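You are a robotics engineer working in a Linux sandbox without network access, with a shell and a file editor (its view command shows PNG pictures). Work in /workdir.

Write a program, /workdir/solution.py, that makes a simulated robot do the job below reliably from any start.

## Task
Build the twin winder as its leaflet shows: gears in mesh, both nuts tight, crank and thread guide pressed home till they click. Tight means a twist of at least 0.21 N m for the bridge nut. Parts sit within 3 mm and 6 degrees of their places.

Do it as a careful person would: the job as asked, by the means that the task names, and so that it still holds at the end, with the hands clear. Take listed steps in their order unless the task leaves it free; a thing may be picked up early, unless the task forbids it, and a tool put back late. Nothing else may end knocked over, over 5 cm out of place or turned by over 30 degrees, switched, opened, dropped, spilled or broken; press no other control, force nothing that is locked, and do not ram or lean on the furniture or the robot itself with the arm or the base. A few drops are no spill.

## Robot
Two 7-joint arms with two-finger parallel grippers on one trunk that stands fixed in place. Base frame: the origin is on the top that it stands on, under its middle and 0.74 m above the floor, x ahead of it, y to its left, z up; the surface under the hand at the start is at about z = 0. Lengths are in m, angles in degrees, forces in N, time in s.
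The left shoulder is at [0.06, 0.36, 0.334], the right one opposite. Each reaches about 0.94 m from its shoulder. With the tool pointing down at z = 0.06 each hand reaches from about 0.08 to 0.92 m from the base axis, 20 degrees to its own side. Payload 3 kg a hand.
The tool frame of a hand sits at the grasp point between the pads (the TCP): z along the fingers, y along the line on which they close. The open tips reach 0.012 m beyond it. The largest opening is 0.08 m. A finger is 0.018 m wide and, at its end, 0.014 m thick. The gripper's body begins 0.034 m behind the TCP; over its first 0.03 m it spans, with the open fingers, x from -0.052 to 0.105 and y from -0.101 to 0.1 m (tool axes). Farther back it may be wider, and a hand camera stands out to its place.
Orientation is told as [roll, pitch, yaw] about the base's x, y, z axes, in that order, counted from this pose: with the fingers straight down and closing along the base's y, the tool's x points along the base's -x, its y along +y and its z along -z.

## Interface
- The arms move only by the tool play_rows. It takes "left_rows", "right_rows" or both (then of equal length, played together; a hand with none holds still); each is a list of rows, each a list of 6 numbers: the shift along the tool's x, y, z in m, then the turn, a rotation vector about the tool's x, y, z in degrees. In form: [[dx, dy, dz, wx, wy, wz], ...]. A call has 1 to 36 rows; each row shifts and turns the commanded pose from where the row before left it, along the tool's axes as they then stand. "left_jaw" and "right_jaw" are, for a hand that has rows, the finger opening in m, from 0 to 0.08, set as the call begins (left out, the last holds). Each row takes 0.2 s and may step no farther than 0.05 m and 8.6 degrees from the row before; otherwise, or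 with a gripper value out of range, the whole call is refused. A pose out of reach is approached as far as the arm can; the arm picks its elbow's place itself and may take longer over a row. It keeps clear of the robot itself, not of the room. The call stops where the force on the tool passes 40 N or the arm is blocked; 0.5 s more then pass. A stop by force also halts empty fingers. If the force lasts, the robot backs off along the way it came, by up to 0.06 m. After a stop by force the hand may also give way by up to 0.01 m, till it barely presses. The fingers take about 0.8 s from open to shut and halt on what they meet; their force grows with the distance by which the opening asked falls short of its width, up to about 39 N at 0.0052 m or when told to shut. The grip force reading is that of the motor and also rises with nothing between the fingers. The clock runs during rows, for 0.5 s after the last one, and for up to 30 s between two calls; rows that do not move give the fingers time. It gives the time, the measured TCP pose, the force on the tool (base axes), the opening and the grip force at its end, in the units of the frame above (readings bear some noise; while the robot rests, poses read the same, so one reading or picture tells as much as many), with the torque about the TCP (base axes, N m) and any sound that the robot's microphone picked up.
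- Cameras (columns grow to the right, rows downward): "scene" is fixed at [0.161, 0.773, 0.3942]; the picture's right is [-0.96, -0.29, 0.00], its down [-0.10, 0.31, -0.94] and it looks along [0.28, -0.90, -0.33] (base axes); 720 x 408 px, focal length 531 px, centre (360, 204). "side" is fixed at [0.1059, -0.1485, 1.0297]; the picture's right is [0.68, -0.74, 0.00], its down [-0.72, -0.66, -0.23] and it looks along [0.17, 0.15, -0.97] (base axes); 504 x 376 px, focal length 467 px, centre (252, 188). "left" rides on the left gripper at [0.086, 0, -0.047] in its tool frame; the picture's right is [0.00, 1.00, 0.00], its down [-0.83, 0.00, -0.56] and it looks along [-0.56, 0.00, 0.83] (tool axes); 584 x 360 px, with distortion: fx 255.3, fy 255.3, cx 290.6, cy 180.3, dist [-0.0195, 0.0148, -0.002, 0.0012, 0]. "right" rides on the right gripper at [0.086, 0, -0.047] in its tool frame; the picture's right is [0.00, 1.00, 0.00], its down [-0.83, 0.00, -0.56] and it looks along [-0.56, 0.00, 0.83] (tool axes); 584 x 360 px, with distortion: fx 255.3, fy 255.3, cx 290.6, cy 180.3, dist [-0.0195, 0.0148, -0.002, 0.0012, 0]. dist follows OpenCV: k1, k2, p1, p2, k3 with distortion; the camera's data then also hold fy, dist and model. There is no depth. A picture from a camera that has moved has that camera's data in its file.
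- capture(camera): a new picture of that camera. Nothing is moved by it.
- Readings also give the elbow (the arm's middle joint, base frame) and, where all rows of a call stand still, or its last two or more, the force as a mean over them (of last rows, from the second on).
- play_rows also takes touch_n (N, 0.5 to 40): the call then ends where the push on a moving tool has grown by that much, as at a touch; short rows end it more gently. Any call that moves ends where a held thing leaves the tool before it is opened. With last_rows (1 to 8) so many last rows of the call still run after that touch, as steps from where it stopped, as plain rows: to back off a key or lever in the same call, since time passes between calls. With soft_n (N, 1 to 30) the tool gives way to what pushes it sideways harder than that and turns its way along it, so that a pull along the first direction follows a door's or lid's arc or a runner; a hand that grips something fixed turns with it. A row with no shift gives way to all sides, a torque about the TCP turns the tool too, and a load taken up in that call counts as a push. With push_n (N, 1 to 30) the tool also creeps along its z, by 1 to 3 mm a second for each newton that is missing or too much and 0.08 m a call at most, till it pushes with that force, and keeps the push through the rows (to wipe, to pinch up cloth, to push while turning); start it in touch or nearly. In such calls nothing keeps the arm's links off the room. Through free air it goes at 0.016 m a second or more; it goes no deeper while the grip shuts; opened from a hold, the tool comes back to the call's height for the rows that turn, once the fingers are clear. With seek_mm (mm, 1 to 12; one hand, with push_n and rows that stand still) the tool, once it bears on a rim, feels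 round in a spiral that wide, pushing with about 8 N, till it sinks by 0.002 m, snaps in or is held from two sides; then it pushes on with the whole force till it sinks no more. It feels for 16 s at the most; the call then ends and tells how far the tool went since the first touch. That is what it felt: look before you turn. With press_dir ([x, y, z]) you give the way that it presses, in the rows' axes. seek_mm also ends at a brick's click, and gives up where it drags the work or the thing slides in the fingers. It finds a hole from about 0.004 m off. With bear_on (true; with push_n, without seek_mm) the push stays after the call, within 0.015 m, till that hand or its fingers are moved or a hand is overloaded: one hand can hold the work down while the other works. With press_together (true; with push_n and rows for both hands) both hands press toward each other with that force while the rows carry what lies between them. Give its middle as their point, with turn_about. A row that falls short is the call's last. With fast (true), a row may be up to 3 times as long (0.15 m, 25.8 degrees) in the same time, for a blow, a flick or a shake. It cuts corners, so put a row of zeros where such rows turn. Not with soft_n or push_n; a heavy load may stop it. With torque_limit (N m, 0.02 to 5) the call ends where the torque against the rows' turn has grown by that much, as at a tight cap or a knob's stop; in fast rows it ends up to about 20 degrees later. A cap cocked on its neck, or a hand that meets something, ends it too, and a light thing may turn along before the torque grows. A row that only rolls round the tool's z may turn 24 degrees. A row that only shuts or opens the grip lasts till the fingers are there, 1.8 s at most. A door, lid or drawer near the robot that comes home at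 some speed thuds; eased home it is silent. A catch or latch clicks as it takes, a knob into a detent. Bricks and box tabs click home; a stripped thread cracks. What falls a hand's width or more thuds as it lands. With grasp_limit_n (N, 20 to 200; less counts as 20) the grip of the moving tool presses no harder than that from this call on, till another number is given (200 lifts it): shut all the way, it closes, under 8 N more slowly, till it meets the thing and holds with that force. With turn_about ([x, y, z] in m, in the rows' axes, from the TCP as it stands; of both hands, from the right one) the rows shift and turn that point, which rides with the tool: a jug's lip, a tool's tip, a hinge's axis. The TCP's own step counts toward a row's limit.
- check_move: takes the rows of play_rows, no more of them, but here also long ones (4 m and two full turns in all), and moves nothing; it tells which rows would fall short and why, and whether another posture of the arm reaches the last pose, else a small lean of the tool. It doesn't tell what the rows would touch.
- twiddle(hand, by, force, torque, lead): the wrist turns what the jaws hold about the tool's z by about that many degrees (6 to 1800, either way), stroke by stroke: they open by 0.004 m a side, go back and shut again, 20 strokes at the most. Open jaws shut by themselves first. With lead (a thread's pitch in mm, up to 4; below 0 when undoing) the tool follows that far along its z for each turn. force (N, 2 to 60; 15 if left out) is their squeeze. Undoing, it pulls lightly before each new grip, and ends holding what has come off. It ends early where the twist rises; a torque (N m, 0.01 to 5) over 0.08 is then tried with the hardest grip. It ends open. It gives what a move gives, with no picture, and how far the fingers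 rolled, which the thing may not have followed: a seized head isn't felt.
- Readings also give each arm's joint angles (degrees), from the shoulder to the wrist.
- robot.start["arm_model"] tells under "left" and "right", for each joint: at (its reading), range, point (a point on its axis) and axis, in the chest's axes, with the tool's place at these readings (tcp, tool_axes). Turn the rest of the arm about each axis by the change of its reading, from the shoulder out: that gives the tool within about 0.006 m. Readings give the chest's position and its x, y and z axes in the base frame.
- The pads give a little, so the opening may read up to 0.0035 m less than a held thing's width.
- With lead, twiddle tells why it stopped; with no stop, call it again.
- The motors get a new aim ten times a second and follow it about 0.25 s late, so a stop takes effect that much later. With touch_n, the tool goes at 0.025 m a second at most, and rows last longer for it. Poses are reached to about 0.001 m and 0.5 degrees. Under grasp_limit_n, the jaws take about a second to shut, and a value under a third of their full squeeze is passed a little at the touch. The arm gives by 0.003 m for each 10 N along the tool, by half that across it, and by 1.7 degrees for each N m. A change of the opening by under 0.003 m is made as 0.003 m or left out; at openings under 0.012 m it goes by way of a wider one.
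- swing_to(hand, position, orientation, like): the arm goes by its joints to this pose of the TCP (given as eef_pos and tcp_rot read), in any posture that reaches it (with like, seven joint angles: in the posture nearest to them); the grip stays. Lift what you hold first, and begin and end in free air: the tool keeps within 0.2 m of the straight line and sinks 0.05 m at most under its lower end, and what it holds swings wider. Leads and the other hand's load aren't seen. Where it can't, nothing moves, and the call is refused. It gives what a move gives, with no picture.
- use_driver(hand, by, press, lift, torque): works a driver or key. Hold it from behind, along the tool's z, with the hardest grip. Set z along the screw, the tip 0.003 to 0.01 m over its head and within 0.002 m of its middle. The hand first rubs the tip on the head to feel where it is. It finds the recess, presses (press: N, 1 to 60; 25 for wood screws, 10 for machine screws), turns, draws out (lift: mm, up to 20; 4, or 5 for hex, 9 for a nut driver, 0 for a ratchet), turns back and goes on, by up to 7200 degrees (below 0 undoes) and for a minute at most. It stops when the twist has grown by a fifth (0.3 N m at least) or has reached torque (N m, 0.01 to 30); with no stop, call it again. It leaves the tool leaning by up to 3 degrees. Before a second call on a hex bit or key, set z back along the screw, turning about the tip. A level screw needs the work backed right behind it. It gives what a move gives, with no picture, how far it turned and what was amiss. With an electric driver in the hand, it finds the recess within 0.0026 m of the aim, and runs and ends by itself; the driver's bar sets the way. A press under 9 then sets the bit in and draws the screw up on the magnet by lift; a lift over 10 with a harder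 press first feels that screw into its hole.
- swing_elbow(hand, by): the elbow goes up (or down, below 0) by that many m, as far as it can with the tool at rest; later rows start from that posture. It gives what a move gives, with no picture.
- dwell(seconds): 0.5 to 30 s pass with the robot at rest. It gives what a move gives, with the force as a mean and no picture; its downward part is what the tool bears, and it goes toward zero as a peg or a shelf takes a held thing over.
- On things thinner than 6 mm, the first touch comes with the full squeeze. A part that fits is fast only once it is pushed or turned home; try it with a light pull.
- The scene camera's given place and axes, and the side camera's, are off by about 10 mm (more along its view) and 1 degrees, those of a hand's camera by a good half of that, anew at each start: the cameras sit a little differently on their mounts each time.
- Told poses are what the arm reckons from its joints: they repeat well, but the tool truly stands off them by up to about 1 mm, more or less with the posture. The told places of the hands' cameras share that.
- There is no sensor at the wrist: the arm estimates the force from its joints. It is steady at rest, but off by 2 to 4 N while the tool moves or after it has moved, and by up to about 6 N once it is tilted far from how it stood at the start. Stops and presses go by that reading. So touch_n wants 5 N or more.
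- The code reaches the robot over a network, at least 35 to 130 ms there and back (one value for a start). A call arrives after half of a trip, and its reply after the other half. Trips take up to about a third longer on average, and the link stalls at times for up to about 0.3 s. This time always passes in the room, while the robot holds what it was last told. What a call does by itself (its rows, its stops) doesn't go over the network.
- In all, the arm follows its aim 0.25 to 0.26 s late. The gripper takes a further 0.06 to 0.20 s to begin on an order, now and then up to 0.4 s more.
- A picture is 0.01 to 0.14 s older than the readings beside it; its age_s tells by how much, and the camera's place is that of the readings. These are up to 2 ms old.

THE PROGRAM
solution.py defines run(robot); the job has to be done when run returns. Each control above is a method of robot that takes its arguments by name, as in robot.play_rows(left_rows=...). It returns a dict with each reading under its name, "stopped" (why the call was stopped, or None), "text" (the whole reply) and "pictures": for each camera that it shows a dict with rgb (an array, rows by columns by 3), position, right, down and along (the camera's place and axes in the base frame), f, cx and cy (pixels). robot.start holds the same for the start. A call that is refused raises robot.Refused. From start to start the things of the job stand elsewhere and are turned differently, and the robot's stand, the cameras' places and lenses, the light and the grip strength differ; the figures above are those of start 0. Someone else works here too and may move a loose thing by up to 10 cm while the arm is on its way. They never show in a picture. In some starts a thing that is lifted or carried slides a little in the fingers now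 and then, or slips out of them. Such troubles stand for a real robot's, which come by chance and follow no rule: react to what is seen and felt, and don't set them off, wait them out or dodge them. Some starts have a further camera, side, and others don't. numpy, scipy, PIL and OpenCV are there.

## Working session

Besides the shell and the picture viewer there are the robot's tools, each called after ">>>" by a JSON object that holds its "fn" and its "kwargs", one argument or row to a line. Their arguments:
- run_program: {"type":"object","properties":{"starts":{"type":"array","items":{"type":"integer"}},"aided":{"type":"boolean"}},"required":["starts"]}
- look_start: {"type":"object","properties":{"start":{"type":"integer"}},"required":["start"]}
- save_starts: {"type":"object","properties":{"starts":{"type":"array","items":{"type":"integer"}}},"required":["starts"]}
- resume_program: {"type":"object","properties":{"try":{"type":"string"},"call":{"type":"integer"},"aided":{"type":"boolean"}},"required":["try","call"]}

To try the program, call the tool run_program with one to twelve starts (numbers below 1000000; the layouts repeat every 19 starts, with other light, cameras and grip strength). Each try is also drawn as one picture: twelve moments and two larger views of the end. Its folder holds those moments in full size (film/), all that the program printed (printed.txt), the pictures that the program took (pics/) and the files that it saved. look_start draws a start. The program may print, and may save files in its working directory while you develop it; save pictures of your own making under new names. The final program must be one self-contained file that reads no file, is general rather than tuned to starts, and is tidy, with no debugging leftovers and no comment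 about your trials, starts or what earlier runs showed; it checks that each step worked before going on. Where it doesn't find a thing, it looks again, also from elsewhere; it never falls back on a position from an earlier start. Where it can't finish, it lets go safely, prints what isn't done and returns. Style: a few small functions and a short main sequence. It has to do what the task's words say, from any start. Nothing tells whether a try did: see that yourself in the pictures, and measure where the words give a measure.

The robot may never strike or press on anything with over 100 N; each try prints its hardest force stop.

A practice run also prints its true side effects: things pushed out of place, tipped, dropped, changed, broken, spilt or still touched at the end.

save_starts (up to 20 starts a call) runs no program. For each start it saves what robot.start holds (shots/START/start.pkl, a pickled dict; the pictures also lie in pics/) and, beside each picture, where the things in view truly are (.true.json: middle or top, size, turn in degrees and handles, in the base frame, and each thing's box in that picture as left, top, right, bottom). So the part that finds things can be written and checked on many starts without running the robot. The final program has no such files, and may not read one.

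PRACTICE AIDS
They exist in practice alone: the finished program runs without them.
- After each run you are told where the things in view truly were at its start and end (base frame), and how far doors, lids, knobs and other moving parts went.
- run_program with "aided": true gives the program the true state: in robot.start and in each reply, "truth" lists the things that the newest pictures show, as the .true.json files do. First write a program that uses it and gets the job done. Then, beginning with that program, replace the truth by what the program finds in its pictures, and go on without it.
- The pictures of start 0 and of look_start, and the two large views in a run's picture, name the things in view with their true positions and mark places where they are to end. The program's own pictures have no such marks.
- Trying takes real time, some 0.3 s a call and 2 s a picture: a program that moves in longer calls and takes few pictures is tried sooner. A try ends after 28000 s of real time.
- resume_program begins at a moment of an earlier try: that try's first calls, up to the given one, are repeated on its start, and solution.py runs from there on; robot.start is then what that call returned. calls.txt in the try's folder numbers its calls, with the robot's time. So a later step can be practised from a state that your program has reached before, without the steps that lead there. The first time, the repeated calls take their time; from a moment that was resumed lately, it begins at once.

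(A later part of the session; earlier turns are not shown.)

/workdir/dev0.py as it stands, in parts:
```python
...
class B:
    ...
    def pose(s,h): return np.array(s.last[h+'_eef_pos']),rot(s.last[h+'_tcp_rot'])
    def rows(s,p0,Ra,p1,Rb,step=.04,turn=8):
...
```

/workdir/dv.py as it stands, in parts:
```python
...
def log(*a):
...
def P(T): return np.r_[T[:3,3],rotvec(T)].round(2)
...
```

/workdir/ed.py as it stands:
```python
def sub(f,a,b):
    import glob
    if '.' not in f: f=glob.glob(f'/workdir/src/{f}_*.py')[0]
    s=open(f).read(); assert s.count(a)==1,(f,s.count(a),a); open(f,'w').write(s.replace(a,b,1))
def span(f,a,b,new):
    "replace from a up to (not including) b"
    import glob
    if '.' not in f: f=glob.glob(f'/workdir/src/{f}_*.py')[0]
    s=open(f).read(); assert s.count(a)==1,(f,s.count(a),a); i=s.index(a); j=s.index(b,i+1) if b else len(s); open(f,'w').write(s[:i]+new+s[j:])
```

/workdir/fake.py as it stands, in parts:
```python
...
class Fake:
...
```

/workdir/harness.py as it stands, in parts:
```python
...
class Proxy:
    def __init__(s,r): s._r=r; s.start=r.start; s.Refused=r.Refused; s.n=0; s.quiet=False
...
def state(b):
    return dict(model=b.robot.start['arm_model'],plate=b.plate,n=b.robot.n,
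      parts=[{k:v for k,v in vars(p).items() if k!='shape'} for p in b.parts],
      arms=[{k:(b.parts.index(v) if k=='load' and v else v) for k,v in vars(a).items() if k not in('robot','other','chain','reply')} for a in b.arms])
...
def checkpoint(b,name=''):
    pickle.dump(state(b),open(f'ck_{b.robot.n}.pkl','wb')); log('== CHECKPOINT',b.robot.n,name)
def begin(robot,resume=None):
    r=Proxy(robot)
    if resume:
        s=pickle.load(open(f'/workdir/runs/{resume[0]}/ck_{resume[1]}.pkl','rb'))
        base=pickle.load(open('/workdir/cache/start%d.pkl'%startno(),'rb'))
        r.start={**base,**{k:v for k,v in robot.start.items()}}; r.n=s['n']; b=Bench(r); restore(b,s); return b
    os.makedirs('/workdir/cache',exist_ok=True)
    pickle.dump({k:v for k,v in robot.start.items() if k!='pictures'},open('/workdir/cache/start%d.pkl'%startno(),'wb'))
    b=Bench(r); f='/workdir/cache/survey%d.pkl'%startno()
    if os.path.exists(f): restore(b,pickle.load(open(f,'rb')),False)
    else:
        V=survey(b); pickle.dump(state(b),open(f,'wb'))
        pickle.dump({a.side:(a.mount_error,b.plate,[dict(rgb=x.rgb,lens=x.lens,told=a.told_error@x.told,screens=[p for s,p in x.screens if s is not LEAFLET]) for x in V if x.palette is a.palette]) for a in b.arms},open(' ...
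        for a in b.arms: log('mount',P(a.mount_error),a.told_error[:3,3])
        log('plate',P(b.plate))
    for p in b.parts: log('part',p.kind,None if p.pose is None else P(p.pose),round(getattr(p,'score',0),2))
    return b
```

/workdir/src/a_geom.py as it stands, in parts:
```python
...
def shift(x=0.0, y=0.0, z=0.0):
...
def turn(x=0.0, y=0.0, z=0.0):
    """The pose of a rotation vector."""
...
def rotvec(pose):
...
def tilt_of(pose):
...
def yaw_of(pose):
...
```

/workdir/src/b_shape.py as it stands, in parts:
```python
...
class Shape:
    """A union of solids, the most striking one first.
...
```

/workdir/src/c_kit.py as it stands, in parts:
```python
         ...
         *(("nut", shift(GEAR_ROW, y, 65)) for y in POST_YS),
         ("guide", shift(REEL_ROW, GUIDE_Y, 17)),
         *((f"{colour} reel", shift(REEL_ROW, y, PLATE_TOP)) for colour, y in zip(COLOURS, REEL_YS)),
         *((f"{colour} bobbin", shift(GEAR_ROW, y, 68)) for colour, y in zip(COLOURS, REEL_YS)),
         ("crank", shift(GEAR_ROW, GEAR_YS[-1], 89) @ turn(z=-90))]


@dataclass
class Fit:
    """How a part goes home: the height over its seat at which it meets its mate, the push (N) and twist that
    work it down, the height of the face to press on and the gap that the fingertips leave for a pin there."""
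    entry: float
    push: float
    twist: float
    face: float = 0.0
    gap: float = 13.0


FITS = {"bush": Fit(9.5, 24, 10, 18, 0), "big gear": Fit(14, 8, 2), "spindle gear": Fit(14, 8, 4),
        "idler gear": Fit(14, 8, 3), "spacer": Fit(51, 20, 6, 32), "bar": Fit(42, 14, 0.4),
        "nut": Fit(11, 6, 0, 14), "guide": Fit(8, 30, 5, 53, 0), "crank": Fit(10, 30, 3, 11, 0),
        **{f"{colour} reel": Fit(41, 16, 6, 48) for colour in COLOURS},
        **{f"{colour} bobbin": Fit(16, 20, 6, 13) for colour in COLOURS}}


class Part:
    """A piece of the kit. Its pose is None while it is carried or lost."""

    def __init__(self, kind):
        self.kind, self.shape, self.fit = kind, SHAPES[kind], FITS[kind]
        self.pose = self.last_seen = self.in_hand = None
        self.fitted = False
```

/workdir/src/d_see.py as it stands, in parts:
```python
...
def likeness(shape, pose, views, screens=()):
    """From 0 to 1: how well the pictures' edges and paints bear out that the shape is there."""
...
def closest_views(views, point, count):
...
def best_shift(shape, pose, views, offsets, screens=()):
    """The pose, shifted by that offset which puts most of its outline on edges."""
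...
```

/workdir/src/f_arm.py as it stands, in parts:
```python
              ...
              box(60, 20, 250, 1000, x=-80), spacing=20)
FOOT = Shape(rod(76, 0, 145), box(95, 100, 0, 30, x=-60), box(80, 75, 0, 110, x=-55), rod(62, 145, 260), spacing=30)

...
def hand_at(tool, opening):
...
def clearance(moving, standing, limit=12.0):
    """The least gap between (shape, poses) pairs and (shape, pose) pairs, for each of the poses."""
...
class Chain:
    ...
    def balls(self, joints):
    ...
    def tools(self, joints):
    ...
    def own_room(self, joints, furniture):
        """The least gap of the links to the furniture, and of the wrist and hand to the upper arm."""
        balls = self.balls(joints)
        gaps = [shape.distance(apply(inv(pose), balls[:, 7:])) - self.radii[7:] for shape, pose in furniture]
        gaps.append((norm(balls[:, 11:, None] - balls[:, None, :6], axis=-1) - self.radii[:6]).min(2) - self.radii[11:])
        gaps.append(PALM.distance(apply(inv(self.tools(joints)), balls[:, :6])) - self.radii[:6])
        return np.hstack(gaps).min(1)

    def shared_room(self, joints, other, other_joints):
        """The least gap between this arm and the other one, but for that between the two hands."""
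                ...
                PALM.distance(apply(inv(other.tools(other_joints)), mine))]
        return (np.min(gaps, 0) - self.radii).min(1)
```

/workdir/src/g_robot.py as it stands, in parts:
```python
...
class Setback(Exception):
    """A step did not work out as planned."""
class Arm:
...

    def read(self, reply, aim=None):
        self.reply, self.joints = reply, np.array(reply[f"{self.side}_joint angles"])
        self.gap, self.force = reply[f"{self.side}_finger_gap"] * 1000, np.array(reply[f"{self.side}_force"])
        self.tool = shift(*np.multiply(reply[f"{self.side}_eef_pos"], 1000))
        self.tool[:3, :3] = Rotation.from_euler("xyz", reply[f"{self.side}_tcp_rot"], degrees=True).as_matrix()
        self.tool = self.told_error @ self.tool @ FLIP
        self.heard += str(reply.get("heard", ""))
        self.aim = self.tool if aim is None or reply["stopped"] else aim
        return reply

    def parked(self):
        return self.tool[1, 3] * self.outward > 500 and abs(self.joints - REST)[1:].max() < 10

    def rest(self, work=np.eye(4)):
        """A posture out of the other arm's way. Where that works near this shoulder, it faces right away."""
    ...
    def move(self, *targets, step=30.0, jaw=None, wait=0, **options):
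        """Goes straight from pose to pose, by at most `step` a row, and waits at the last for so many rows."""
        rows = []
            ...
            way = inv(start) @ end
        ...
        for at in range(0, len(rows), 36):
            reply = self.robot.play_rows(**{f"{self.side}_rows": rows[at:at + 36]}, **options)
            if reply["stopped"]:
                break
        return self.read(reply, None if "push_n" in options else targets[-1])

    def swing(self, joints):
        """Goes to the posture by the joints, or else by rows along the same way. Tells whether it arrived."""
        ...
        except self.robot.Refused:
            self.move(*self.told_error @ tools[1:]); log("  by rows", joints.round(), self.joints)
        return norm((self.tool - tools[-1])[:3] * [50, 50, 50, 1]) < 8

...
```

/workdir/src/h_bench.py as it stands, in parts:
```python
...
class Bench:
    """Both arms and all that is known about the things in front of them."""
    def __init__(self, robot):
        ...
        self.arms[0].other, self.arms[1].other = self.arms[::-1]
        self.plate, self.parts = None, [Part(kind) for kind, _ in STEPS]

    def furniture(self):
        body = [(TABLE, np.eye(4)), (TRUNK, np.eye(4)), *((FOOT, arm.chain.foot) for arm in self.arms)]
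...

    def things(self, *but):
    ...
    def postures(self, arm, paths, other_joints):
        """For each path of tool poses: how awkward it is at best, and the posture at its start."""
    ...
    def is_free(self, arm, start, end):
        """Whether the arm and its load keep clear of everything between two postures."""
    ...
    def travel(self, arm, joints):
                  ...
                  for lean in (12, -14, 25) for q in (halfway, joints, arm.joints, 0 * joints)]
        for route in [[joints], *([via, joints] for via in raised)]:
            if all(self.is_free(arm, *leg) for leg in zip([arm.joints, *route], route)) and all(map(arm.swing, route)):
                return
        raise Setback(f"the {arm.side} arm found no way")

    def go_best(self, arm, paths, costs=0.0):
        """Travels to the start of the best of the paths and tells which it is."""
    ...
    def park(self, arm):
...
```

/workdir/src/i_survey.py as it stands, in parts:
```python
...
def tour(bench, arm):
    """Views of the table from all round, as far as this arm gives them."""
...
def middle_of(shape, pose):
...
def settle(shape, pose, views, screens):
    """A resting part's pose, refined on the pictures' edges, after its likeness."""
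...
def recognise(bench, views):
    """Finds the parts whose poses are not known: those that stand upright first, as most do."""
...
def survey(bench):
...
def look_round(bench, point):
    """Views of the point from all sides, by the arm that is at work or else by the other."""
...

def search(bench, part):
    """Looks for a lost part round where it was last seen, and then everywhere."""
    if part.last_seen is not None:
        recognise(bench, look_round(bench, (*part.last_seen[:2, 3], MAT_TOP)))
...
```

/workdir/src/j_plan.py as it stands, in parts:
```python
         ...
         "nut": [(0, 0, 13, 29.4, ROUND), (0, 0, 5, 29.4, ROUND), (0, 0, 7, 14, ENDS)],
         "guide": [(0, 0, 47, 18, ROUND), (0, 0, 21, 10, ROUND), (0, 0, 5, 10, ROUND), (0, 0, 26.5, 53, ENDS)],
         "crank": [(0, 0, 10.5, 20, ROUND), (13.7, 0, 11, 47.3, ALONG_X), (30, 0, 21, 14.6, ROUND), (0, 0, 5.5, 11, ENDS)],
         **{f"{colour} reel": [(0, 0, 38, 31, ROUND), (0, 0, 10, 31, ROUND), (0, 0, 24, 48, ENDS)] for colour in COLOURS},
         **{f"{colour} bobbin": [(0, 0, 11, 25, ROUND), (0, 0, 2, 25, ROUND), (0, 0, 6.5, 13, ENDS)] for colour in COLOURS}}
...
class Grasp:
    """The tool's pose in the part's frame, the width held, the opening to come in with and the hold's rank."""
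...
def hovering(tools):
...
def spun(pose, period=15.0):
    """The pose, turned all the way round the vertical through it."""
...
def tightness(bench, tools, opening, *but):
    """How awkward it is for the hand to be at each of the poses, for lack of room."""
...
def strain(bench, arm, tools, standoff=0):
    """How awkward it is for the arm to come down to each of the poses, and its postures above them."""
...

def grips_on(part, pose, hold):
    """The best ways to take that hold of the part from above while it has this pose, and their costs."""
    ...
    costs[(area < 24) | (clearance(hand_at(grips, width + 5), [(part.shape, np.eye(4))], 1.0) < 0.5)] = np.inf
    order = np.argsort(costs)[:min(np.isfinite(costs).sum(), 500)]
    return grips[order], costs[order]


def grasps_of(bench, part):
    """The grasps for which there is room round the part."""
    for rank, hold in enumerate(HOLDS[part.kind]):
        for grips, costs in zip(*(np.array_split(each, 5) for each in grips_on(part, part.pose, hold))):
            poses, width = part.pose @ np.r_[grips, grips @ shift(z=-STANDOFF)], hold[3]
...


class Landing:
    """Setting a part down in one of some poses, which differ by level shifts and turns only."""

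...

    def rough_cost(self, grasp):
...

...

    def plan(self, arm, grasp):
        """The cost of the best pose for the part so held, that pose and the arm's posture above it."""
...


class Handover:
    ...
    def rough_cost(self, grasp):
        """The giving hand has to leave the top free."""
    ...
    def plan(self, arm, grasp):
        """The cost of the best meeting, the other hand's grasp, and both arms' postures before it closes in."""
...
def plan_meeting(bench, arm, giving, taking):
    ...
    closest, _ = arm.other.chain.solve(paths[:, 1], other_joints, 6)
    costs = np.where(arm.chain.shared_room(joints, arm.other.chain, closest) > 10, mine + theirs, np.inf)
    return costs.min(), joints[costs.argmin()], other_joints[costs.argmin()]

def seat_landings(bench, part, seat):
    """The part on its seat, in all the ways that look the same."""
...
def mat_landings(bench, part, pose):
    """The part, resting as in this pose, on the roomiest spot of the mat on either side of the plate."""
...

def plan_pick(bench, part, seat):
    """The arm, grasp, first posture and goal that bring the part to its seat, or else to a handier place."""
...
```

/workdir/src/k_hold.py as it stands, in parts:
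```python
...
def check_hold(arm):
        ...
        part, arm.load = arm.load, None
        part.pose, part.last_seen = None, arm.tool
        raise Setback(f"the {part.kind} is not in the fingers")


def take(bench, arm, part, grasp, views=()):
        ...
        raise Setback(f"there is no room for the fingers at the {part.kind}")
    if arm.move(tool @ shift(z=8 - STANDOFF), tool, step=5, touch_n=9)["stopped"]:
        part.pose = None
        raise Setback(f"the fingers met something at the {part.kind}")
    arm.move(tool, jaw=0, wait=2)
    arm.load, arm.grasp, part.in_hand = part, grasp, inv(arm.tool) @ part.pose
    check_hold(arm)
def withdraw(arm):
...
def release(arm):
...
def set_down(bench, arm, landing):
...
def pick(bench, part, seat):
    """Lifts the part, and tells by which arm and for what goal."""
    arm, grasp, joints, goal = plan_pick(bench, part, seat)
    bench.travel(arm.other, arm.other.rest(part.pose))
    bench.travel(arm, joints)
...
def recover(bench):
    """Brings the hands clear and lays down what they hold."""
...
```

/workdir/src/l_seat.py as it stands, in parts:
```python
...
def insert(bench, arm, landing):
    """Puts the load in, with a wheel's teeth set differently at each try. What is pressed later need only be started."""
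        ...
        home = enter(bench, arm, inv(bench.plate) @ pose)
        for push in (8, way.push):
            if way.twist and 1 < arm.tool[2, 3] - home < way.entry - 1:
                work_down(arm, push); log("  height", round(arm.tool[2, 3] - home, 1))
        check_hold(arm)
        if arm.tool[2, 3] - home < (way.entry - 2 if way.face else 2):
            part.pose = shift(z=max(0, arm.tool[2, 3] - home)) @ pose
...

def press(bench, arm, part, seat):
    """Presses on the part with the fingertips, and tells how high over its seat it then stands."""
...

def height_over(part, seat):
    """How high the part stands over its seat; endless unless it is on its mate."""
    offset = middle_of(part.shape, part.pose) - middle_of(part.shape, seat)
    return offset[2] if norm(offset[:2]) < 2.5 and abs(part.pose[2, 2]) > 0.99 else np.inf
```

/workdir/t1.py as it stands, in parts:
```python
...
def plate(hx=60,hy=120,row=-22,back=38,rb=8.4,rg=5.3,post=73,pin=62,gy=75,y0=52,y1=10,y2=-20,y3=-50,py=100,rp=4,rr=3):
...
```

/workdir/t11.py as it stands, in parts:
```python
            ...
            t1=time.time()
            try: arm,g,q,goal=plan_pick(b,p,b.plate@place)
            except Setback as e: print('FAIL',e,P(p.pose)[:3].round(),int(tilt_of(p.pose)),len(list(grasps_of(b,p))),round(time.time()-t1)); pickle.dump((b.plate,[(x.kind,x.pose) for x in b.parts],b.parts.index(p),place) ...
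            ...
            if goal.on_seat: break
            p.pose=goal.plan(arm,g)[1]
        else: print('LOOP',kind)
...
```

```bash
cd /workdir && export OMP_NUM_THREADS=1 OPENBLAS_NUM_THREADS=1 && python3 - <<'E'
from ed import *
sub('c','shift(REEL_ROW, GUIDE_Y, 17)','shift(REEL_ROW, GUIDE_Y, 16)')
sub('c','"guide": Fit(8,','"guide": Fit(9,')
sub('c','GEAR_YS[-1], 89)','GEAR_YS[-1], 90)')
sub('f','FOOT = Shape(rod(76, 0, 145), box(95, 100, 0, 30, x=-60), box(80, 75, 0, 110, x=-55), rod(62, 145, 260), spacing=30)',
 '# An arm\'s foot, with the margin that the robot keeps from it.\nFOOT = Shape(rod(92, 0, 162), box(105, 110, 0, 40, x=-60), box(90, 88, 0, 120, x=-55), rod(78, 162, 260), spacing=20)')
sub('f','''        return np.hstack(gaps).min(1)''','''        gaps.append(balls[:, 7:9, 1] * np.sign(self.foot[1, 3]) - 55)
        return np.hstack(gaps).min(1)''')
sub('f','"""The least gap of the links to the furniture, and of the wrist and hand to the upper arm."""','"""The least gap: of the links to the furniture, of wrist and hand to the upper arm, of the elbow to the middle."""')
sub('f','return (np.min(gaps, 0) - self.radii).min(1)','return (np.min(gaps, 0) - self.radii).min(1) - 14')
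sub('j','arm.other.chain, closest) > 10','arm.other.chain, closest) > 3')
sub('j','''(30, 0, 21, 14.6, ROUND), (0, 0, 5.5, 11, ENDS)]''','''(30, 0, 21, 14.6, ROUND),
                   (31, 0, 13.5, 27, ENDS), (0, 0, 5.5, 11, ENDS)]''')
sub('g','def swing(self, joints):','def swing(self, joints, or_by_rows):')
sub('g','''            self.move(*self.told_error @ tools[1:]); log''','''            if or_by_rows:
                self.move(*self.told_error @ tools[1:]); log''')
span('h','        for route in [[joints]','        raise Setback(f"the {arm.side} arm found','''        routes = (route for route in [[joints], *([via, joints] for via in raised)]
                  if all(self.is_free(arm, *leg) for leg in zip([arm.joints, *route], route)))
        for or_by_rows, route in zip((False, False, True, True), routes):
            if all(arm.swing(posture, or_by_rows) for posture in route):
                return
''')
E
cat > t20.py <<'E'
from fake import *
for n in map(int,sys.argv[1:]):
    b=Bench(Fake(n)); b.plate,L,i,place=pickle.load(open(f'v/fail{n}.pkl','rb')); b.parts=[Part(k) for k,_ in L]
    for p,(_,q) in zip(b.parts,L): p.pose=q
    p=b.parts[i]; print(n,p.kind,P(inv(b.plate)@p.pose),'axis',p.pose[:3,2],[(x.kind,(inv(b.plate)@x.pose)[:3,3].round()) for x in b.parts if x is not p and norm(x.pose[:2,3]-p.pose[:2,3])<110])
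    for r,h in enumerate(HOLDS[p.kind]):
        g,c=grips_on(p,p.pose,h)
        if len(g):
            cl=np.array([clearance(hand_at(p.pose@g,h[3]+7),[s],6.) for s in b.things(p)+b.furniture()]); k=cl.min(0).argmax()
            print(r,len(g),c.min().round(1),'best room',cl.min(0).max().round(1),cl[:,k].argmin(),np.bincount(cl.argmin(0)))
    G=sorted(grasps_of(b,p),key=lambda g:g.cost)
    if G:
        T=p.pose@np.array([g.tool for g in G]); print([round(g.cost,1) for g in G[:10]])
        for a in b.arms: print(a.side,np.sort(strain(b,a,T,STANDOFF)[0])[:8])
E
python3 t20.py 5 13; python3 -c "
import cv2,numpy as np
a=[cv2.resize(cv2.imread(f'shots/{n}/pics/000_right.png'),None,fx=1.1,fy=1.1) for n in (5,13)]; cv2.imwrite('v/a.png',np.hstack(a))"
```

```text
5 spacer [-126.46 -331.74    8.78    0.06    0.06   -0.17] axis [0. 0. 1.] [('red reel', array([ -77., -300.,    9.]))]
0 500 0.1 best room 6.0 0 [  6   0   0   0   0   0   0   0   0   0   0   0   0   0   0   0  21   6   0   0   0   0   0   0 467]
1 500 0.1 best room -2.3 24 [  8   0   0   0   0   0   0   0   0   0   0   0   0   0   0   0  29   6   0   0   0   2   0   0 455]
[np.float64(0.7), np.float64(0.8), np.float64(0.8), np.float64(1.0), np.float64(1.0), np.float64(1.0), np.float64(1.0), np.float64(1.0), np.float64(1.1), np.float64(1.2)]
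left [inf inf inf inf inf inf inf inf]
right [inf inf inf inf inf inf inf inf]
13 guide [  22.61 -286.04   13.96    3.53   83.56    7.68] axis [0.99 0.04 0.11] [('green reel', array([  -9., -329.,    9.])), ('red bobbin', array([ -45., -230.,    9.])), ('crank', array([ 104., -275.,   19.]))]
0 416 0.1 best room -1.0 0 [ 42 255   0   0   0   0   0   0   0   0   0   0   0   0   0   0   0  28   0   0   1  82   0   0   0   8]
1 360 0.1 best room -4.4 0 [  2 238   0   0   0   0   0   0   0   0   0   0   0   0   0   0   0  42   0   0  16  57   0   0   5]
2 380 0.1 best room -1.3 1 [ 88  68   0   0   0   0   0   0   0   0   0   0   0   0   0   0   0 106   0   0  17  79   0   0  22]
3 120 0.3 best room -2.4 20 [40  0  0  0  0  0  0  0  0  0  0  0  0  0  0  0  0 36  2  0 17 25]
```

```bash
cd /workdir && export OMP_NUM_THREADS=1 OPENBLAS_NUM_THREADS=1 && python3 - <<'E'
from ed import *
sub('j','''(0, 0, 21, 10, ROUND), (0, 0, 5, 10, ROUND), (0, 0, 26.5, 53, ENDS)]''','''(0, 0, 53, 18, ROUND), (0, 0, 21, 10, ROUND), (0, 0, 1, 10, ROUND),
                   (0, 0, 26.5, 53, ENDS)]''')
sub('j','def grips_on(part, pose, hold):','def grips_on(part, pose, hold, count=500):')
sub('j','.sum(), 500)]','.sum(), count)]')
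sub('j','def grasps_of(bench, part):','def grasps_of(bench, part, count):')
sub('j','np.array_split(each, 5) for each in grips_on(part, part.pose, hold))','np.array_split(each, count // 100) for each in grips_on(part, part.pose, hold, count))')
sub('/workdir/t20.py','grasps_of(b,p)','grasps_of(b,p,2000)')
sub('/workdir/t20.py','grips_on(p,p.pose,h)','grips_on(p,p.pose,h,2000)')
sub('/workdir/t20.py',"        for a in b.arms: print(a.side,np.sort(strain(b,a,T,STANDOFF)[0])[:8])","""        for a in b.arms:
            c,q=strain(b,a,T,STANDOFF); k=np.argsort(c)[:4]; print(a.side,len(G),c[k],q[k].astype(int),180-tilt_of(T[k]))
            c,q=b.postures(a,T[:,None],a.other.rest(T[0])); k=np.argsort(c)[:4]; print(' low only',c[k],q[k].astype(int),180-tilt_of(T[k]))""")
E
time python3 t20.py 5 13
```

```text
5 spacer [-126.46 -331.74    8.78    0.06    0.06   -0.17] axis [0. 0. 1.] [('red reel', array([ -77., -300.,    9.]))]
0 1440 0.1 best room 6.0 0 [  37    0    0    0    0    0    0    0    0    0    0    0    0    0    0    0   76   31    0    0    0   71    0    0 1225]
1 1440 0.1 best room -0.5 0 [  44    0    0    0    0    0    0    0    0    0    0    0    0    0    0    0  102   16    0    0    0  122    0    0 1156]
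[np.float64(0.7), np.float64(0.8), np.float64(0.8), np.float64(1.0), np.float64(1.0), np.float64(1.0), np.float64(1.0), np.float64(1.0), np.float64(1.1), np.float64(1.2)]
left 77 [inf inf inf inf] [[  74   72   14   26    0   86 -107]
 [  69   61   19   49   -3   75 -105]
 [  79   63    4   40    0   88 -164]
 [  82   63    0   40    0   95 -179]] [15.  15.  15.  22.5]
 low only [inf inf inf inf] [[  71   69   16   52   -1   62 -108]
 [  75   86   18   19   -5   79 -108]
 [  81   89    3   10    0   93 -165]
 [  82   89    0    9    0  100 -179]] [15.  15.  15.  22.5]
right 77 [1.05 1.09 1.12 1.14] [[-44 -11  -3 161   3  82   2]
 [-44 -11  -3 161   3  82   2]
 [-44 -11  -3 161   3  82   2]
 [-44 -11  -3 161   3  82   2]] [52.5 52.5 52.5 52.5]
 low only [1.05 1.09 1.12 1.14] [[-44  15  -1 163   6  53   0]
 [-44  14  -1 163   6  53   0]
 [-45  14  -1 164   5  54   0]
 [-45  13  -1 164   5  54   0]] [52.5 52.5 52.5 52.5]
13 guide [  22.61 -286.04   13.96    3.53   83.56    7.68] axis [0.99 0.04 0.11] [('green reel', array([  -9., -329.,    9.])), ('red bobbin', array([ -45., -230.,    9.])), ('crank', array([ 104., -275.,   19.]))]
0 416 0.1 best room -1.0 0 [ 42 255   0   0   0   0   0   0   0   0   0   0   0   0   0   0   0  28   0   0   1  82   0   0   0   8]
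1 416 0.1 best room 0.8 1 [145 159   0   0   0   0   0   0   0   0   0   0   0   0   0   0   0  25   0   0   1  77   0   0   0   9]
2 360 0.1 best room -4.4 0 [  2 238   0   0   0   0   0   0   0   0   0   0   0   0   0   0   0  42   0   0  16  57   0   0   5]
3 367 0.2 best room 1.3 0 [117  15   0   0   0   0   0   0   0   0   0   0   0   0   0   0   0 111   0   0  11  86   0   0  27]
4 120 0.3 best room -2.4 20 [40  0  0  0  0  0  0  0  0  0  0  0  0  0  0  0  0 36  2  0 17 25]
[np.float64(4.2), np.float64(4.2), np.float64(4.3), np.float64(4.3)]
left 4 [0.3  0.31 0.39 0.39] [[  67   30    0   99    1   50 -111]
 [  67   30    0   99    1   50   68]
 [  64   32    1   95    8   55 -117]
 [  64   32    1   95    8   55   62]] [1.08 1.08 8.58 8.58]
 low only [0.3  0.31 0.39 0.39] [[  67   46    0   97    1   36 -111]
 [  67   46    0   97    1   36   68]
 [  64   47    2   94    9   41 -119]
 [  64   47    1   94    9   41   60]] [1.08 1.08 8.58 8.58]
right 4 [ 4.38  4.4  22.62   inf] [[  68  -43  -58  168  -41   55 -131]
 [  68  -43  -58  168  -40   55   48]
 [ -27  -57   65  171   60   62  -21]
 [ -11  -40   45  172   40   45 -187]] [8.58 8.58 1.08 1.08]
 low only [2.01 2.08 2.28 2.53] [[  48   15   -7  164   78    2  -39]
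 [  -6   16    9  164  -78    2 -100]
 [  60   14  -25  165   53   13  -20]
 [  50   13  -16  166   47   11 -195]] [1.08 1.08 8.58 8.58]
real	0m6.982s
user	0m6.617s
sys	0m0.349s
```

```bash
cd /workdir && export OMP_NUM_THREADS=1 OPENBLAS_NUM_THREADS=1 && python3 - <<'E'
from ed import *
# ---- kit
sub('c','''    def __init__(self, kind):
        self.kind, self.shape, self.fit = kind, SHAPES[kind], FITS[kind]
        self.pose = self.last_seen = self.in_hand = None
        self.fitted = False''','''    def __init__(self, kind, place=None):
        self.kind, self.place, self.shape, self.fit = kind, place, SHAPES[kind], FITS[kind]
        self.pose = self.last_seen = self.in_hand = None
        self.fitted, self.tried = False, []''')
span('c','@dataclass\nclass Fit:','class Part:','''@dataclass
class Fit:
    """How a part goes home: the height over its seat at which it meets its mate, and the push (N) and twist that
    work it down. For a part that may sit tight also the force (N) to press it with, the height of the face to
    press on and the gap that the fingertips leave for a pin there."""
    entry: float
    push: float
    twist: float
    press: float = 0.0
    face: float = 0.0
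    gap: float = 13.0
    clicks: bool = False


FITS = {"bush": Fit(10, 20, 10, 28, 18, gap=0), "big gear": Fit(14, 8, 2), "spindle gear": Fit(14, 8, 4),
        "idler gear": Fit(14, 8, 3), "spacer": Fit(51, 16, 6, 20, 32), "bar": Fit(42, 14, 0.4),
        "nut": Fit(11, 0, 0, 8, 14), "guide": Fit(9, 8, 5, 31, 53, gap=0, clicks=True),
        "crank": Fit(9, 8, 3, 31, 11, gap=0, clicks=True),
        **{f"{colour} reel": Fit(41, 14, 6, 14, 48) for colour in COLOURS},
        **{f"{colour} bobbin": Fit(16, 14, 6, 20, 13) for colour in COLOURS}}


''')
sub('h','[Part(kind) for kind, _ in STEPS]','[Part(*step) for step in STEPS]')
# ---- arm
span('g','    def read(self','    def parked(','''    def read(self, reply, aim=None):
        """Takes in a call's readings, and tells whether the call ran to its end."""
        self.reply, self.joints = reply, np.array(reply[f"{self.side}_joint angles"])
        self.gap = reply[f"{self.side}_finger_gap"] * 1000
        self.tool = shift(*np.multiply(reply[f"{self.side}_eef_pos"], 1000))
        self.tool[:3, :3] = Rotation.from_euler("xyz", reply[f"{self.side}_tcp_rot"], degrees=True).as_matrix()
        self.tool = self.told_error @ self.tool @ FLIP
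        self.heard += str(reply.get("heard", ""))
        ended = not reply["stopped"] and "out of reach" not in reply["text"]
        self.aim = aim if ended and aim is not None else self.tool
        return ended

''')
sub('g','''            reply = self.robot.play_rows(**{f"{self.side}_rows": rows[at:at + 36]}, **options)
            if reply["stopped"]:
                break
        return self.read(reply, None if "push_n" in options else targets[-1])
''','''            reply = self.robot.play_rows(**{f"{self.side}_rows": rows[at:at + 36]}, **options)
            if not self.read(reply, None if "push_n" in options else targets[-1]):
                return False
        return True
''')
sub('g','''"""Goes straight from pose to pose, by at most `step` a row, and waits at the last for so many rows."""''','''"""Goes straight from pose to pose, by at most `step` a row, then waits so many rows. Tells whether it arrived."""''')
# ---- plan
span('j','def grasps_of(','class Landing','''def grasps_of(bench, part, count):
    """Those of the best so many grasps of each hold for which there is room round the part."""
    for rank, hold in enumerate(HOLDS[part.kind]):
        grips, costs = grips_on(part, part.pose, hold, count)
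        for at, width in itertools.product(range(0, len(grips), 100), hold[3:4]):
            some = slice(at, at + 100)
            poses = part.pose @ np.r_[grips[some], grips[some] @ shift(z=-STANDOFF)]
            wide, narrow = (tightness(bench, poses, width + spare, part).reshape(2, -1).max(0) + costs[some] + 7 / spare
                            for spare in (14, 7))
            yield from (Grasp(grip, width, width + (14 if a < b else 7), min(a, b), rank)
                        for grip, a, b in zip(grips[some], wide, narrow) if b < np.inf)


'''.replace("for at, width in itertools.product(range(0, len(grips), 100), hold[3:4]):\n            some = slice(at, at + 100)","for at in range(0, len(grips), 100):\n            some, width = slice(at, at + 100), hold[3]"))
span('j','def plan_pick(',None,'''def repetition(part, arm, grasp):
    """The cost of taking hold much as in a try that came to nothing."""
    ways = [inv(tool) @ part.pose @ grasp.tool for hand, tool in part.tried if hand is arm]
    return sum(max(0, 4 - norm(rotvec(way)) / 15) for way in ways if norm(way[:3, 3]) < 20)


def best_pick(bench, part, goals, count):
    """The cost, arm, grasp and first posture of the best way to bring the part to one of the goals, and that goal."""
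    options = sorted(((grasp.cost + goal.rough_cost(grasp), grasp, goal)
                      for grasp in grasps_of(bench, part, count) for goal in goals), key=first)
    best, efforts = (45,), {}
    while options and options[0][0] + 1 < best[0]:
        batch, options = options[:40], options[40:]
        if new := [grasp for _, grasp, _ in batch if grasp not in efforts]:
            tools = part.pose @ np.array([grasp.tool for grasp in new])
            efforts.update(zip(new, zip(*(zip(*strain(bench, arm, tools, STANDOFF)) for arm in bench.arms))))
        plans = [(cost + effort + 0.5 * arm.parked() + repetition(part, arm, grasp), arm, grasp, joints, goal)
                 for cost, grasp, goal in batch for arm, (effort, joints) in zip(bench.arms, efforts[grasp])]
        for cost, arm, grasp, joints, goal in sorted(plans, key=first):
            if cost + 0.3 < best[0] and len(goal.known) < count / 10:
                best = min(best, (cost + goal.cost(arm, grasp), arm, grasp, joints, goal), key=first)
    return best


def plan_pick(bench, part, seat):
    """The next move: of the part to its seat or to a handier place, or else of a neighbour out of its way."""
    landings = seat_landings(bench, part, seat)
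    goals = [*landings, *map(Handover, landings), *mat_landings(bench, part, part.pose)]
    cost, *plan = best_pick(bench, part, goals, 400)
    if cost > 8:
        cost, *plan = best_pick(bench, part, goals, 1500)
    for neighbour in [other for other in bench.parts if other is not part and not other.fitted
                      and other.pose is not None and norm((other.pose - part.pose)[:3, 3]) < 100]:
        if not plan:
            part, (cost, *plan) = neighbour, best_pick(bench, neighbour, [*mat_landings(bench, neighbour, neighbour.pose)], 400)
    if not plan:
        raise Setback(f"the {part.kind} is out of reach")
    best=(cost,*plan); log("plan", part.kind, part.pose[:3,3].round(), int(tilt_of(part.pose)), 'air' if isinstance(best[4], Handover) else 'seat' if best[4].on_seat else 'mat', 0, round(best[0], 1), best[1].side, 'slant', int(180-tilt_of(part.pose@best[2].tool)), int(180-tilt_of(getattr(best[4],'landing',best[4]).poses[0]@best[2].tool)), 'at', best[2].tool[:3,3].round(), int(best[2].opening), best[3].astype(int))
    return part, *plan
''')
# ---- hold
sub('k','''    if arm.move(tool @ shift(z=8 - STANDOFF), tool, step=5, touch_n=9)["stopped"]:
        part.pose = None
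        raise Setback(f"the fingers met something at the {part.kind}")
    arm.move(tool, jaw=0, wait=2)''','''    arm.move(tool @ shift(z=8 - STANDOFF), tool, step=5, touch_n=9)
    if norm((arm.tool - tool)[:3, 3]) > 3:
        part.pose = None
        raise Setback(f"the fingers did not get round the {part.kind}")
    arm.move(arm.aim, jaw=0, wait=2)''')
sub('k','''    arm, grasp, joints, goal = plan_pick(bench, part, seat)
''','''    part, arm, grasp, joints, goal = plan_pick(bench, part, seat)
    part.tried.append((arm, part.pose @ grasp.tool))
''')
sub('k','"""Lifts the part, and tells by which arm and for what goal."""','"""Gets the part, or what is in its way, into a hand. Tells which arm has it and for what landing."""')
span('i','\n\ndef search(',None,'')
sub('l','if way.face else 2','if way.press else 2')
sub('l','''        for push in (8, way.push):
            if way.twist and 1 <''','''        for push in sorted({min(8, way.push), way.push}):
            if push and 1 + 2 * way.clicks <''')
span('l','def press(',None,'''def height_over(part, seat):
    """How high the part stands over its seat; endless unless it is on its mate."""
    offset = middle_of(part.shape, part.pose) - middle_of(part.shape, seat)
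    return offset[2] if norm(offset[:2]) < 2.5 and abs(part.pose[2, 2]) > 0.99 else np.inf


def come_over(bench, tool, opening):
    """Brings the hand at work to a little above this pose, turned as suits it. Tells the arm and the turned pose."""
    arm, tools = min(bench.arms, key=Arm.parked), spun(tool)
    bench.park(arm.other)
    tool = tools[bench.go_best(arm, np.stack([hovering(tools), tools], 1), tightness(bench, shift(z=4) @ tools, opening + 3))]
    arm.move(shift(z=25) @ tool, jaw=opening, wait=2)
    return arm, tool


def press(bench, part, seat):
    """Presses on the part with the fingertips, harder if need be, and tells whether it is home."""
    height = height_over(part, seat)
    arm, tool = come_over(bench, seat @ shift(z=part.fit.face + height + 12) @ FLIP, part.fit.gap)
    for force in (part.fit.press, part.fit.press + 7):
        arm.move(shift(z=5) @ tool, step=10)
        arm.move(shift(z=-height - 18) @ tool, step=1.3, touch_n=force)
        log("  pressed", round((arm.tool - tool)[2, 3] + height, 1), arm.heard)
        home = abs((arm.tool - tool)[2, 3] + height) < 2.6 and (not part.fit.clicks or bench.clicked())
        if home:
            break
    withdraw(arm)
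    return home


def tighten(bench, part):
    """Runs the nut down till it is tight."""
    arm = next((arm for arm in bench.arms if arm.load), None)
    if arm is None:
        arm, tool = come_over(bench, part.pose @ shift(z=16) @ FLIP, 40)
        arm.move(tool, step=5, touch_n=9)
    arm.load = None
    for _ in range(5):
        arm.read(arm.robot.twiddle(hand=arm.side, by=1800, lead=1.25, torque=0.3)); log({k:v for k,v in arm.reply.items() if k not in arm.robot.start}, arm.reply["stopped"], arm.reply[arm.side+'_wrist_torque'])
        if arm.reply["stopped"]:
            break
    withdraw(arm)


def is_seen_home(bench, part):
    view = bench.view(min(bench.arms, key=Arm.parked))
    log("  seated", round(likeness(part.shape, part.pose, [view], bench.things(part)), 2))
    return likeness(part.shape, part.pose, [view], bench.things(part)) > 0.3
''')
open('/workdir/src/m_main.py','w').write('''
# ---------------------------------------------------------------- the job


def search_views(bench, part):
    """Sets of views: round where the part was last seen, and then of everything."""
    if part.last_seen is not None:
        yield look_round(bench, (*part.last_seen[:2, 3], MAT_TOP))
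    views = look_round(bench, bench.plate[:3, 3])
    for arm in sorted(bench.arms, key=Arm.parked):
        bench.park(arm.other)
        views += tour(bench, arm)
    yield views


def search(bench, part, seat):
    """Finds a lost part, which may also have come to rest on its mate."""
    heights = np.arange(0, part.fit.entry, 0.5)[:, None] * [0, 0, 1]
    for views in search_views(bench, part):
        close, screens = closest_views(views, seat[:3, 3], 6), bench.things()
        score, pose = settle(part.shape, best_shift(part.shape.toothless, seat, close, heights, screens), close, screens)
        log("on mate", round(score, 2), (pose - seat)[:3, 3], len(close))
        part.pose = pose if score > 0.5 and len(close) > 2 else None
        recognise(bench, views)
        if part.pose is not None:
            log("found", part.kind, P(part.pose), getattr(part, "score", 0))
            return
    raise Setback(f"the {part.kind} is not to be seen")


def seat_for(bench, part):
    """The part's place; a wheel is turned so that its teeth fall between those of the one before."""
    wheels = [other for other in bench.parts if other.fitted and "gear" in other.kind]
    if not wheels or "gear" not in part.kind:
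        return bench.plate @ part.place
    teeth = (yaw_of(inv(bench.plate) @ wheels[-1].pose) - 90) / wheels[-1].shape.period
    return bench.plate @ part.place @ turn(z=part.shape.period * (0.5 - teeth) - 90)


def advance(bench, part, seat):
    """One go at the part. Tells whether it is home."""
    if part.pose is None:
        search(bench, part, seat)
    if height_over(part, seat) > (part.fit.entry - 2 if part.fit.press else 2):
        arm, landing = pick(bench, part, seat)
        if not landing.on_seat:
            set_down(bench, arm, landing)
            return False
        insert(bench, arm, landing)
        if part.kind != "nut":
            release(arm)
    if part.kind == "nut":
        tighten(bench, part)
    if press(bench, part, seat) if part.fit.press else is_seen_home(bench, part):
        part.pose = shift(z=-height_over(part, seat)) @ part.pose
        return True
    part.pose, part.last_seen = None, seat
    raise Setback(f"the {part.kind} is not home")


def install(bench, part):
    seat = seat_for(bench, part)
    bench.arms[0].heard = bench.arms[1].heard = ""
    for _ in range(8):
        try:
            recover(bench)
            part.fitted = advance(bench, part, seat)
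        except Setback as setback:
            print(f"Setback: {setback}."); log("SETBACK", setback)
        if part.fitted:
            checkpoint(bench, part.kind)
            return
    raise Setback(f"the {part.kind} could not be fitted")


def run(robot):
    bench = Bench(robot)
    try:
        survey(bench)
        for part in bench.parts:
            install(bench, part)
        print("The winder is built.")
    except (Setback, robot.Refused) as trouble:
        print(f"Stopped: {trouble}. Not done:", ", ".join(part.kind for part in bench.parts if not part.fitted))
    with contextlib.suppress(Setback, robot.Refused):
        recover(bench)
        for arm in bench.arms:
            bench.park(arm)
''')
sub('h','''    def furniture(self):''','''    def clicked(self):
        return any(sound in arm.heard for sound in ("click", "snap") for arm in self.arms)

    def furniture(self):''')
sub('k','''    part.pose, part.last_seen = None, arm.tool
    release(arm)
''','''    part.last_seen = arm.tool
    release(arm)
    recognise(bench, look_round(bench, part.last_seen[:3, 3]))
''')
sub('/workdir/harness.py',"if k!='shape'}","if k not in('shape','tried','place')}")
sub('/workdir/harness.py',"def begin(","import dv; dv.checkpoint=checkpoint\ndef begin(")
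sub('/workdir/t11.py',"try: arm,g,q,goal=plan_pick","try: p2,arm,g,q,goal=plan_pick")
sub('/workdir/t11.py',"p.pose=goal.plan(arm,g)[1]","p2.pose=goal.plan(arm,g)[1]\n            if tilt_of(p2.pose)<40 and 'gear' not in p2.kind: p2.pose=shift(*p2.pose[:2,3],9)")
sub('/workdir/t11.py',"grasps_of(b,p)","grasps_of(b,p,1500)")
E
cat > solution.py <<'E'
import sys
sys.path.insert(0,'/workdir')
from harness import *
def run(robot):
    bench=begin(robot)
    try:
        for part in bench.parts:
            if not part.fitted: install(bench, part)
        print("The winder is built.")
    except (Setback, robot.Refused) as trouble:
        print(f"Stopped: {trouble}.")
    with contextlib.suppress(Setback, robot.Refused):
        recover(bench)
        for arm in bench.arms: bench.park(arm)
E
cp solution.py s_dev.py; python3 -m pyflakes <(cat src/*.py) 2>&1 | grep -v "'log'\|'shot'\|'P'" ; ./pl 0 5 13 11
```

```text
python3.13: No module named pyflakes
start 0
spindle gear [180 215 19] 107 air 0 5.3 right slant 27 135 at [-4 1 12] 40 [67 23 4 109 27 60 51]
-> meet 2.6 0 [-0 -0 39] [25 3 4 150 94 73 83] [20 -1 -7 152 78 81 -180] 1
guide [335 -324 14] 83 air 0 5.1 left slant 14 97 at [-8 -0 21] 24 [36 58 53 73 -59 77 -60]
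-> meet 2.2 0 [-0 -0 53] [37 -3 0 148 78 54 80] [29 -13 -7 150 62 65 57] 1
green reel [312 -436 17] 89 air 0 5.3 right slant 38 127 at [-2 -0 8] 45 [-22 -18 -14 164 28 61 32]
-> meet 2.2 0 [0 -0 41] [23 4 6 148 89 73 87] [20 0 -7 148 74 82 -149] 1
green bobbin [186 -315 7] 33 seat 0 14.1 left slant 27 52 at [-5 -0 17] 39 [59 27 19 113 26 23 -106]
crank [457 -317 19] 88 air 0 5.7 right slant 12 89 at [31 8 14] 41 [2 1 0 140 2 50 15]
-> meet 4.6 14 [-1 -0 16] [-58 75 80 152 -49 24 -116] [28 -6 -5 147 66 62 -152] 1
36
start 5
spacer [165 -452 9] 0 seat 0 13.6 right slant 52 52 at [1 -2 32] 32 [-46 -13 -9 162 7 82 7]
guide [441 -517 8] 84 air 0 3.5 right slant 1 82 at [-3 1 21] 24 [-13 -8 -12 154 0 32 105]
-> meet 1.9 0 [0 -0 53] [33 8 -2 141 69 85 -74] [24 10 -6 134 58 95 -77] 1
red reel [214 -421 9] 0 seat 0 7.1 left slant 30 29 at [1 1 43] 45 [41 68 55 61 -23 62 -74]
green reel [266 -540 16] 89 air 0 4.4 right slant 30 119 at [3 0 8] 45 [-47 -17 -7 162 21 59 29]
-> meet 2.4 0 [-0 -0 41] [29 0 3 153 89 74 90] [24 -3 -9 153 72 82 -27] 1
crank [359 -471 20] 90 air 0 7.5 right slant 21 112 at [13 8 10] 61 [-18 -17 -11 161 16 50 -151]
-> meet 3.4 0 [0 0 16] [35 0 -2 151 85 74 -86] [27 0 -8 150 72 81 -192] 1
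49
start 13
spindle gear [453 279 18] 104 air 0 3.3 left slant 0 104 at [-4 4 2] 22 [11 -8 0 155 0 32 7]
-> meet 2.3 0 [-0 0 39] [36 0 -2 150 81 72 -86] [23 -3 -7 148 65 82 93] 1
guide [312 -256 14] 83 air 0 7.5 left slant 1 82 at [-9 1 2] 24 [67 30 0 99 1 50 68]
-> meet 1.8 0 [-0 -0 50] [35 5 -2 143 69 79 -77] [23 4 -7 136 55 91 79] 1
red reel [202 -349 17] 90 air 0 7.2 left slant 15 89 at [-8 1 24] 62 [41 64 58 67 -37 72 -81]
-> meet 3.4 15 [1 0 44] [36 0 -2 150 81 70 -182] [28 -5 -8 149 66 79 -103] 1
crank [393 -245 19] 91 air 0 5.4 left slant 4 90 at [31 8 13] 41 [49 45 16 74 -12 65 21]
-> meet 3.3 14 [-1 -0 13] [30 13 -1 141 76 93 34] [24 10 -7 139 66 101 -173] 1
39
start 11
big gear [121 128 -0] 0 mat 0 15.6 right slant 7 7 at [0 0 52] 22 [79 6 1 135 10 41 -121]
FAIL the bush is out of reach [115 222 9] 95 0 2
guide [380 -380 14] 83 air 0 6.0 left slant 14 97 at [-8 -0 21] 24 [38 65 51 60 -48 58 -179]
-> meet 2.3 0 [-0 -0 53] [31 -1 4 150 78 68 92] [28 -7 -9 149 62 78 59] 1
red reel [268 -495 16] 89 air 0 5.2 right slant 38 127 at [-2 0 8] 45 [-37 -17 -16 163 23 64 28]
-> meet 2.6 0 [0 0 41] [33 -1 1 155 94 72 85] [24 -6 -9 157 75 80 -38] 1
crank [390 -356 19] 90 mat 0 15.7 right slant 13 13 at [-1 6 5] 25 [5 -14 -8 158 7 46 34]
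SLOW 10
crank [313 239 19] 90 air 0 5.1 right slant 9 90 at [31 6 13] 41 [52 40 16 82 -9 67 8]
-> meet 4.9 15 [-1 -0 16] [-59 75 79 158 -61 22 -106] [34 -14 -6 155 67 59 -158] 1
48
```

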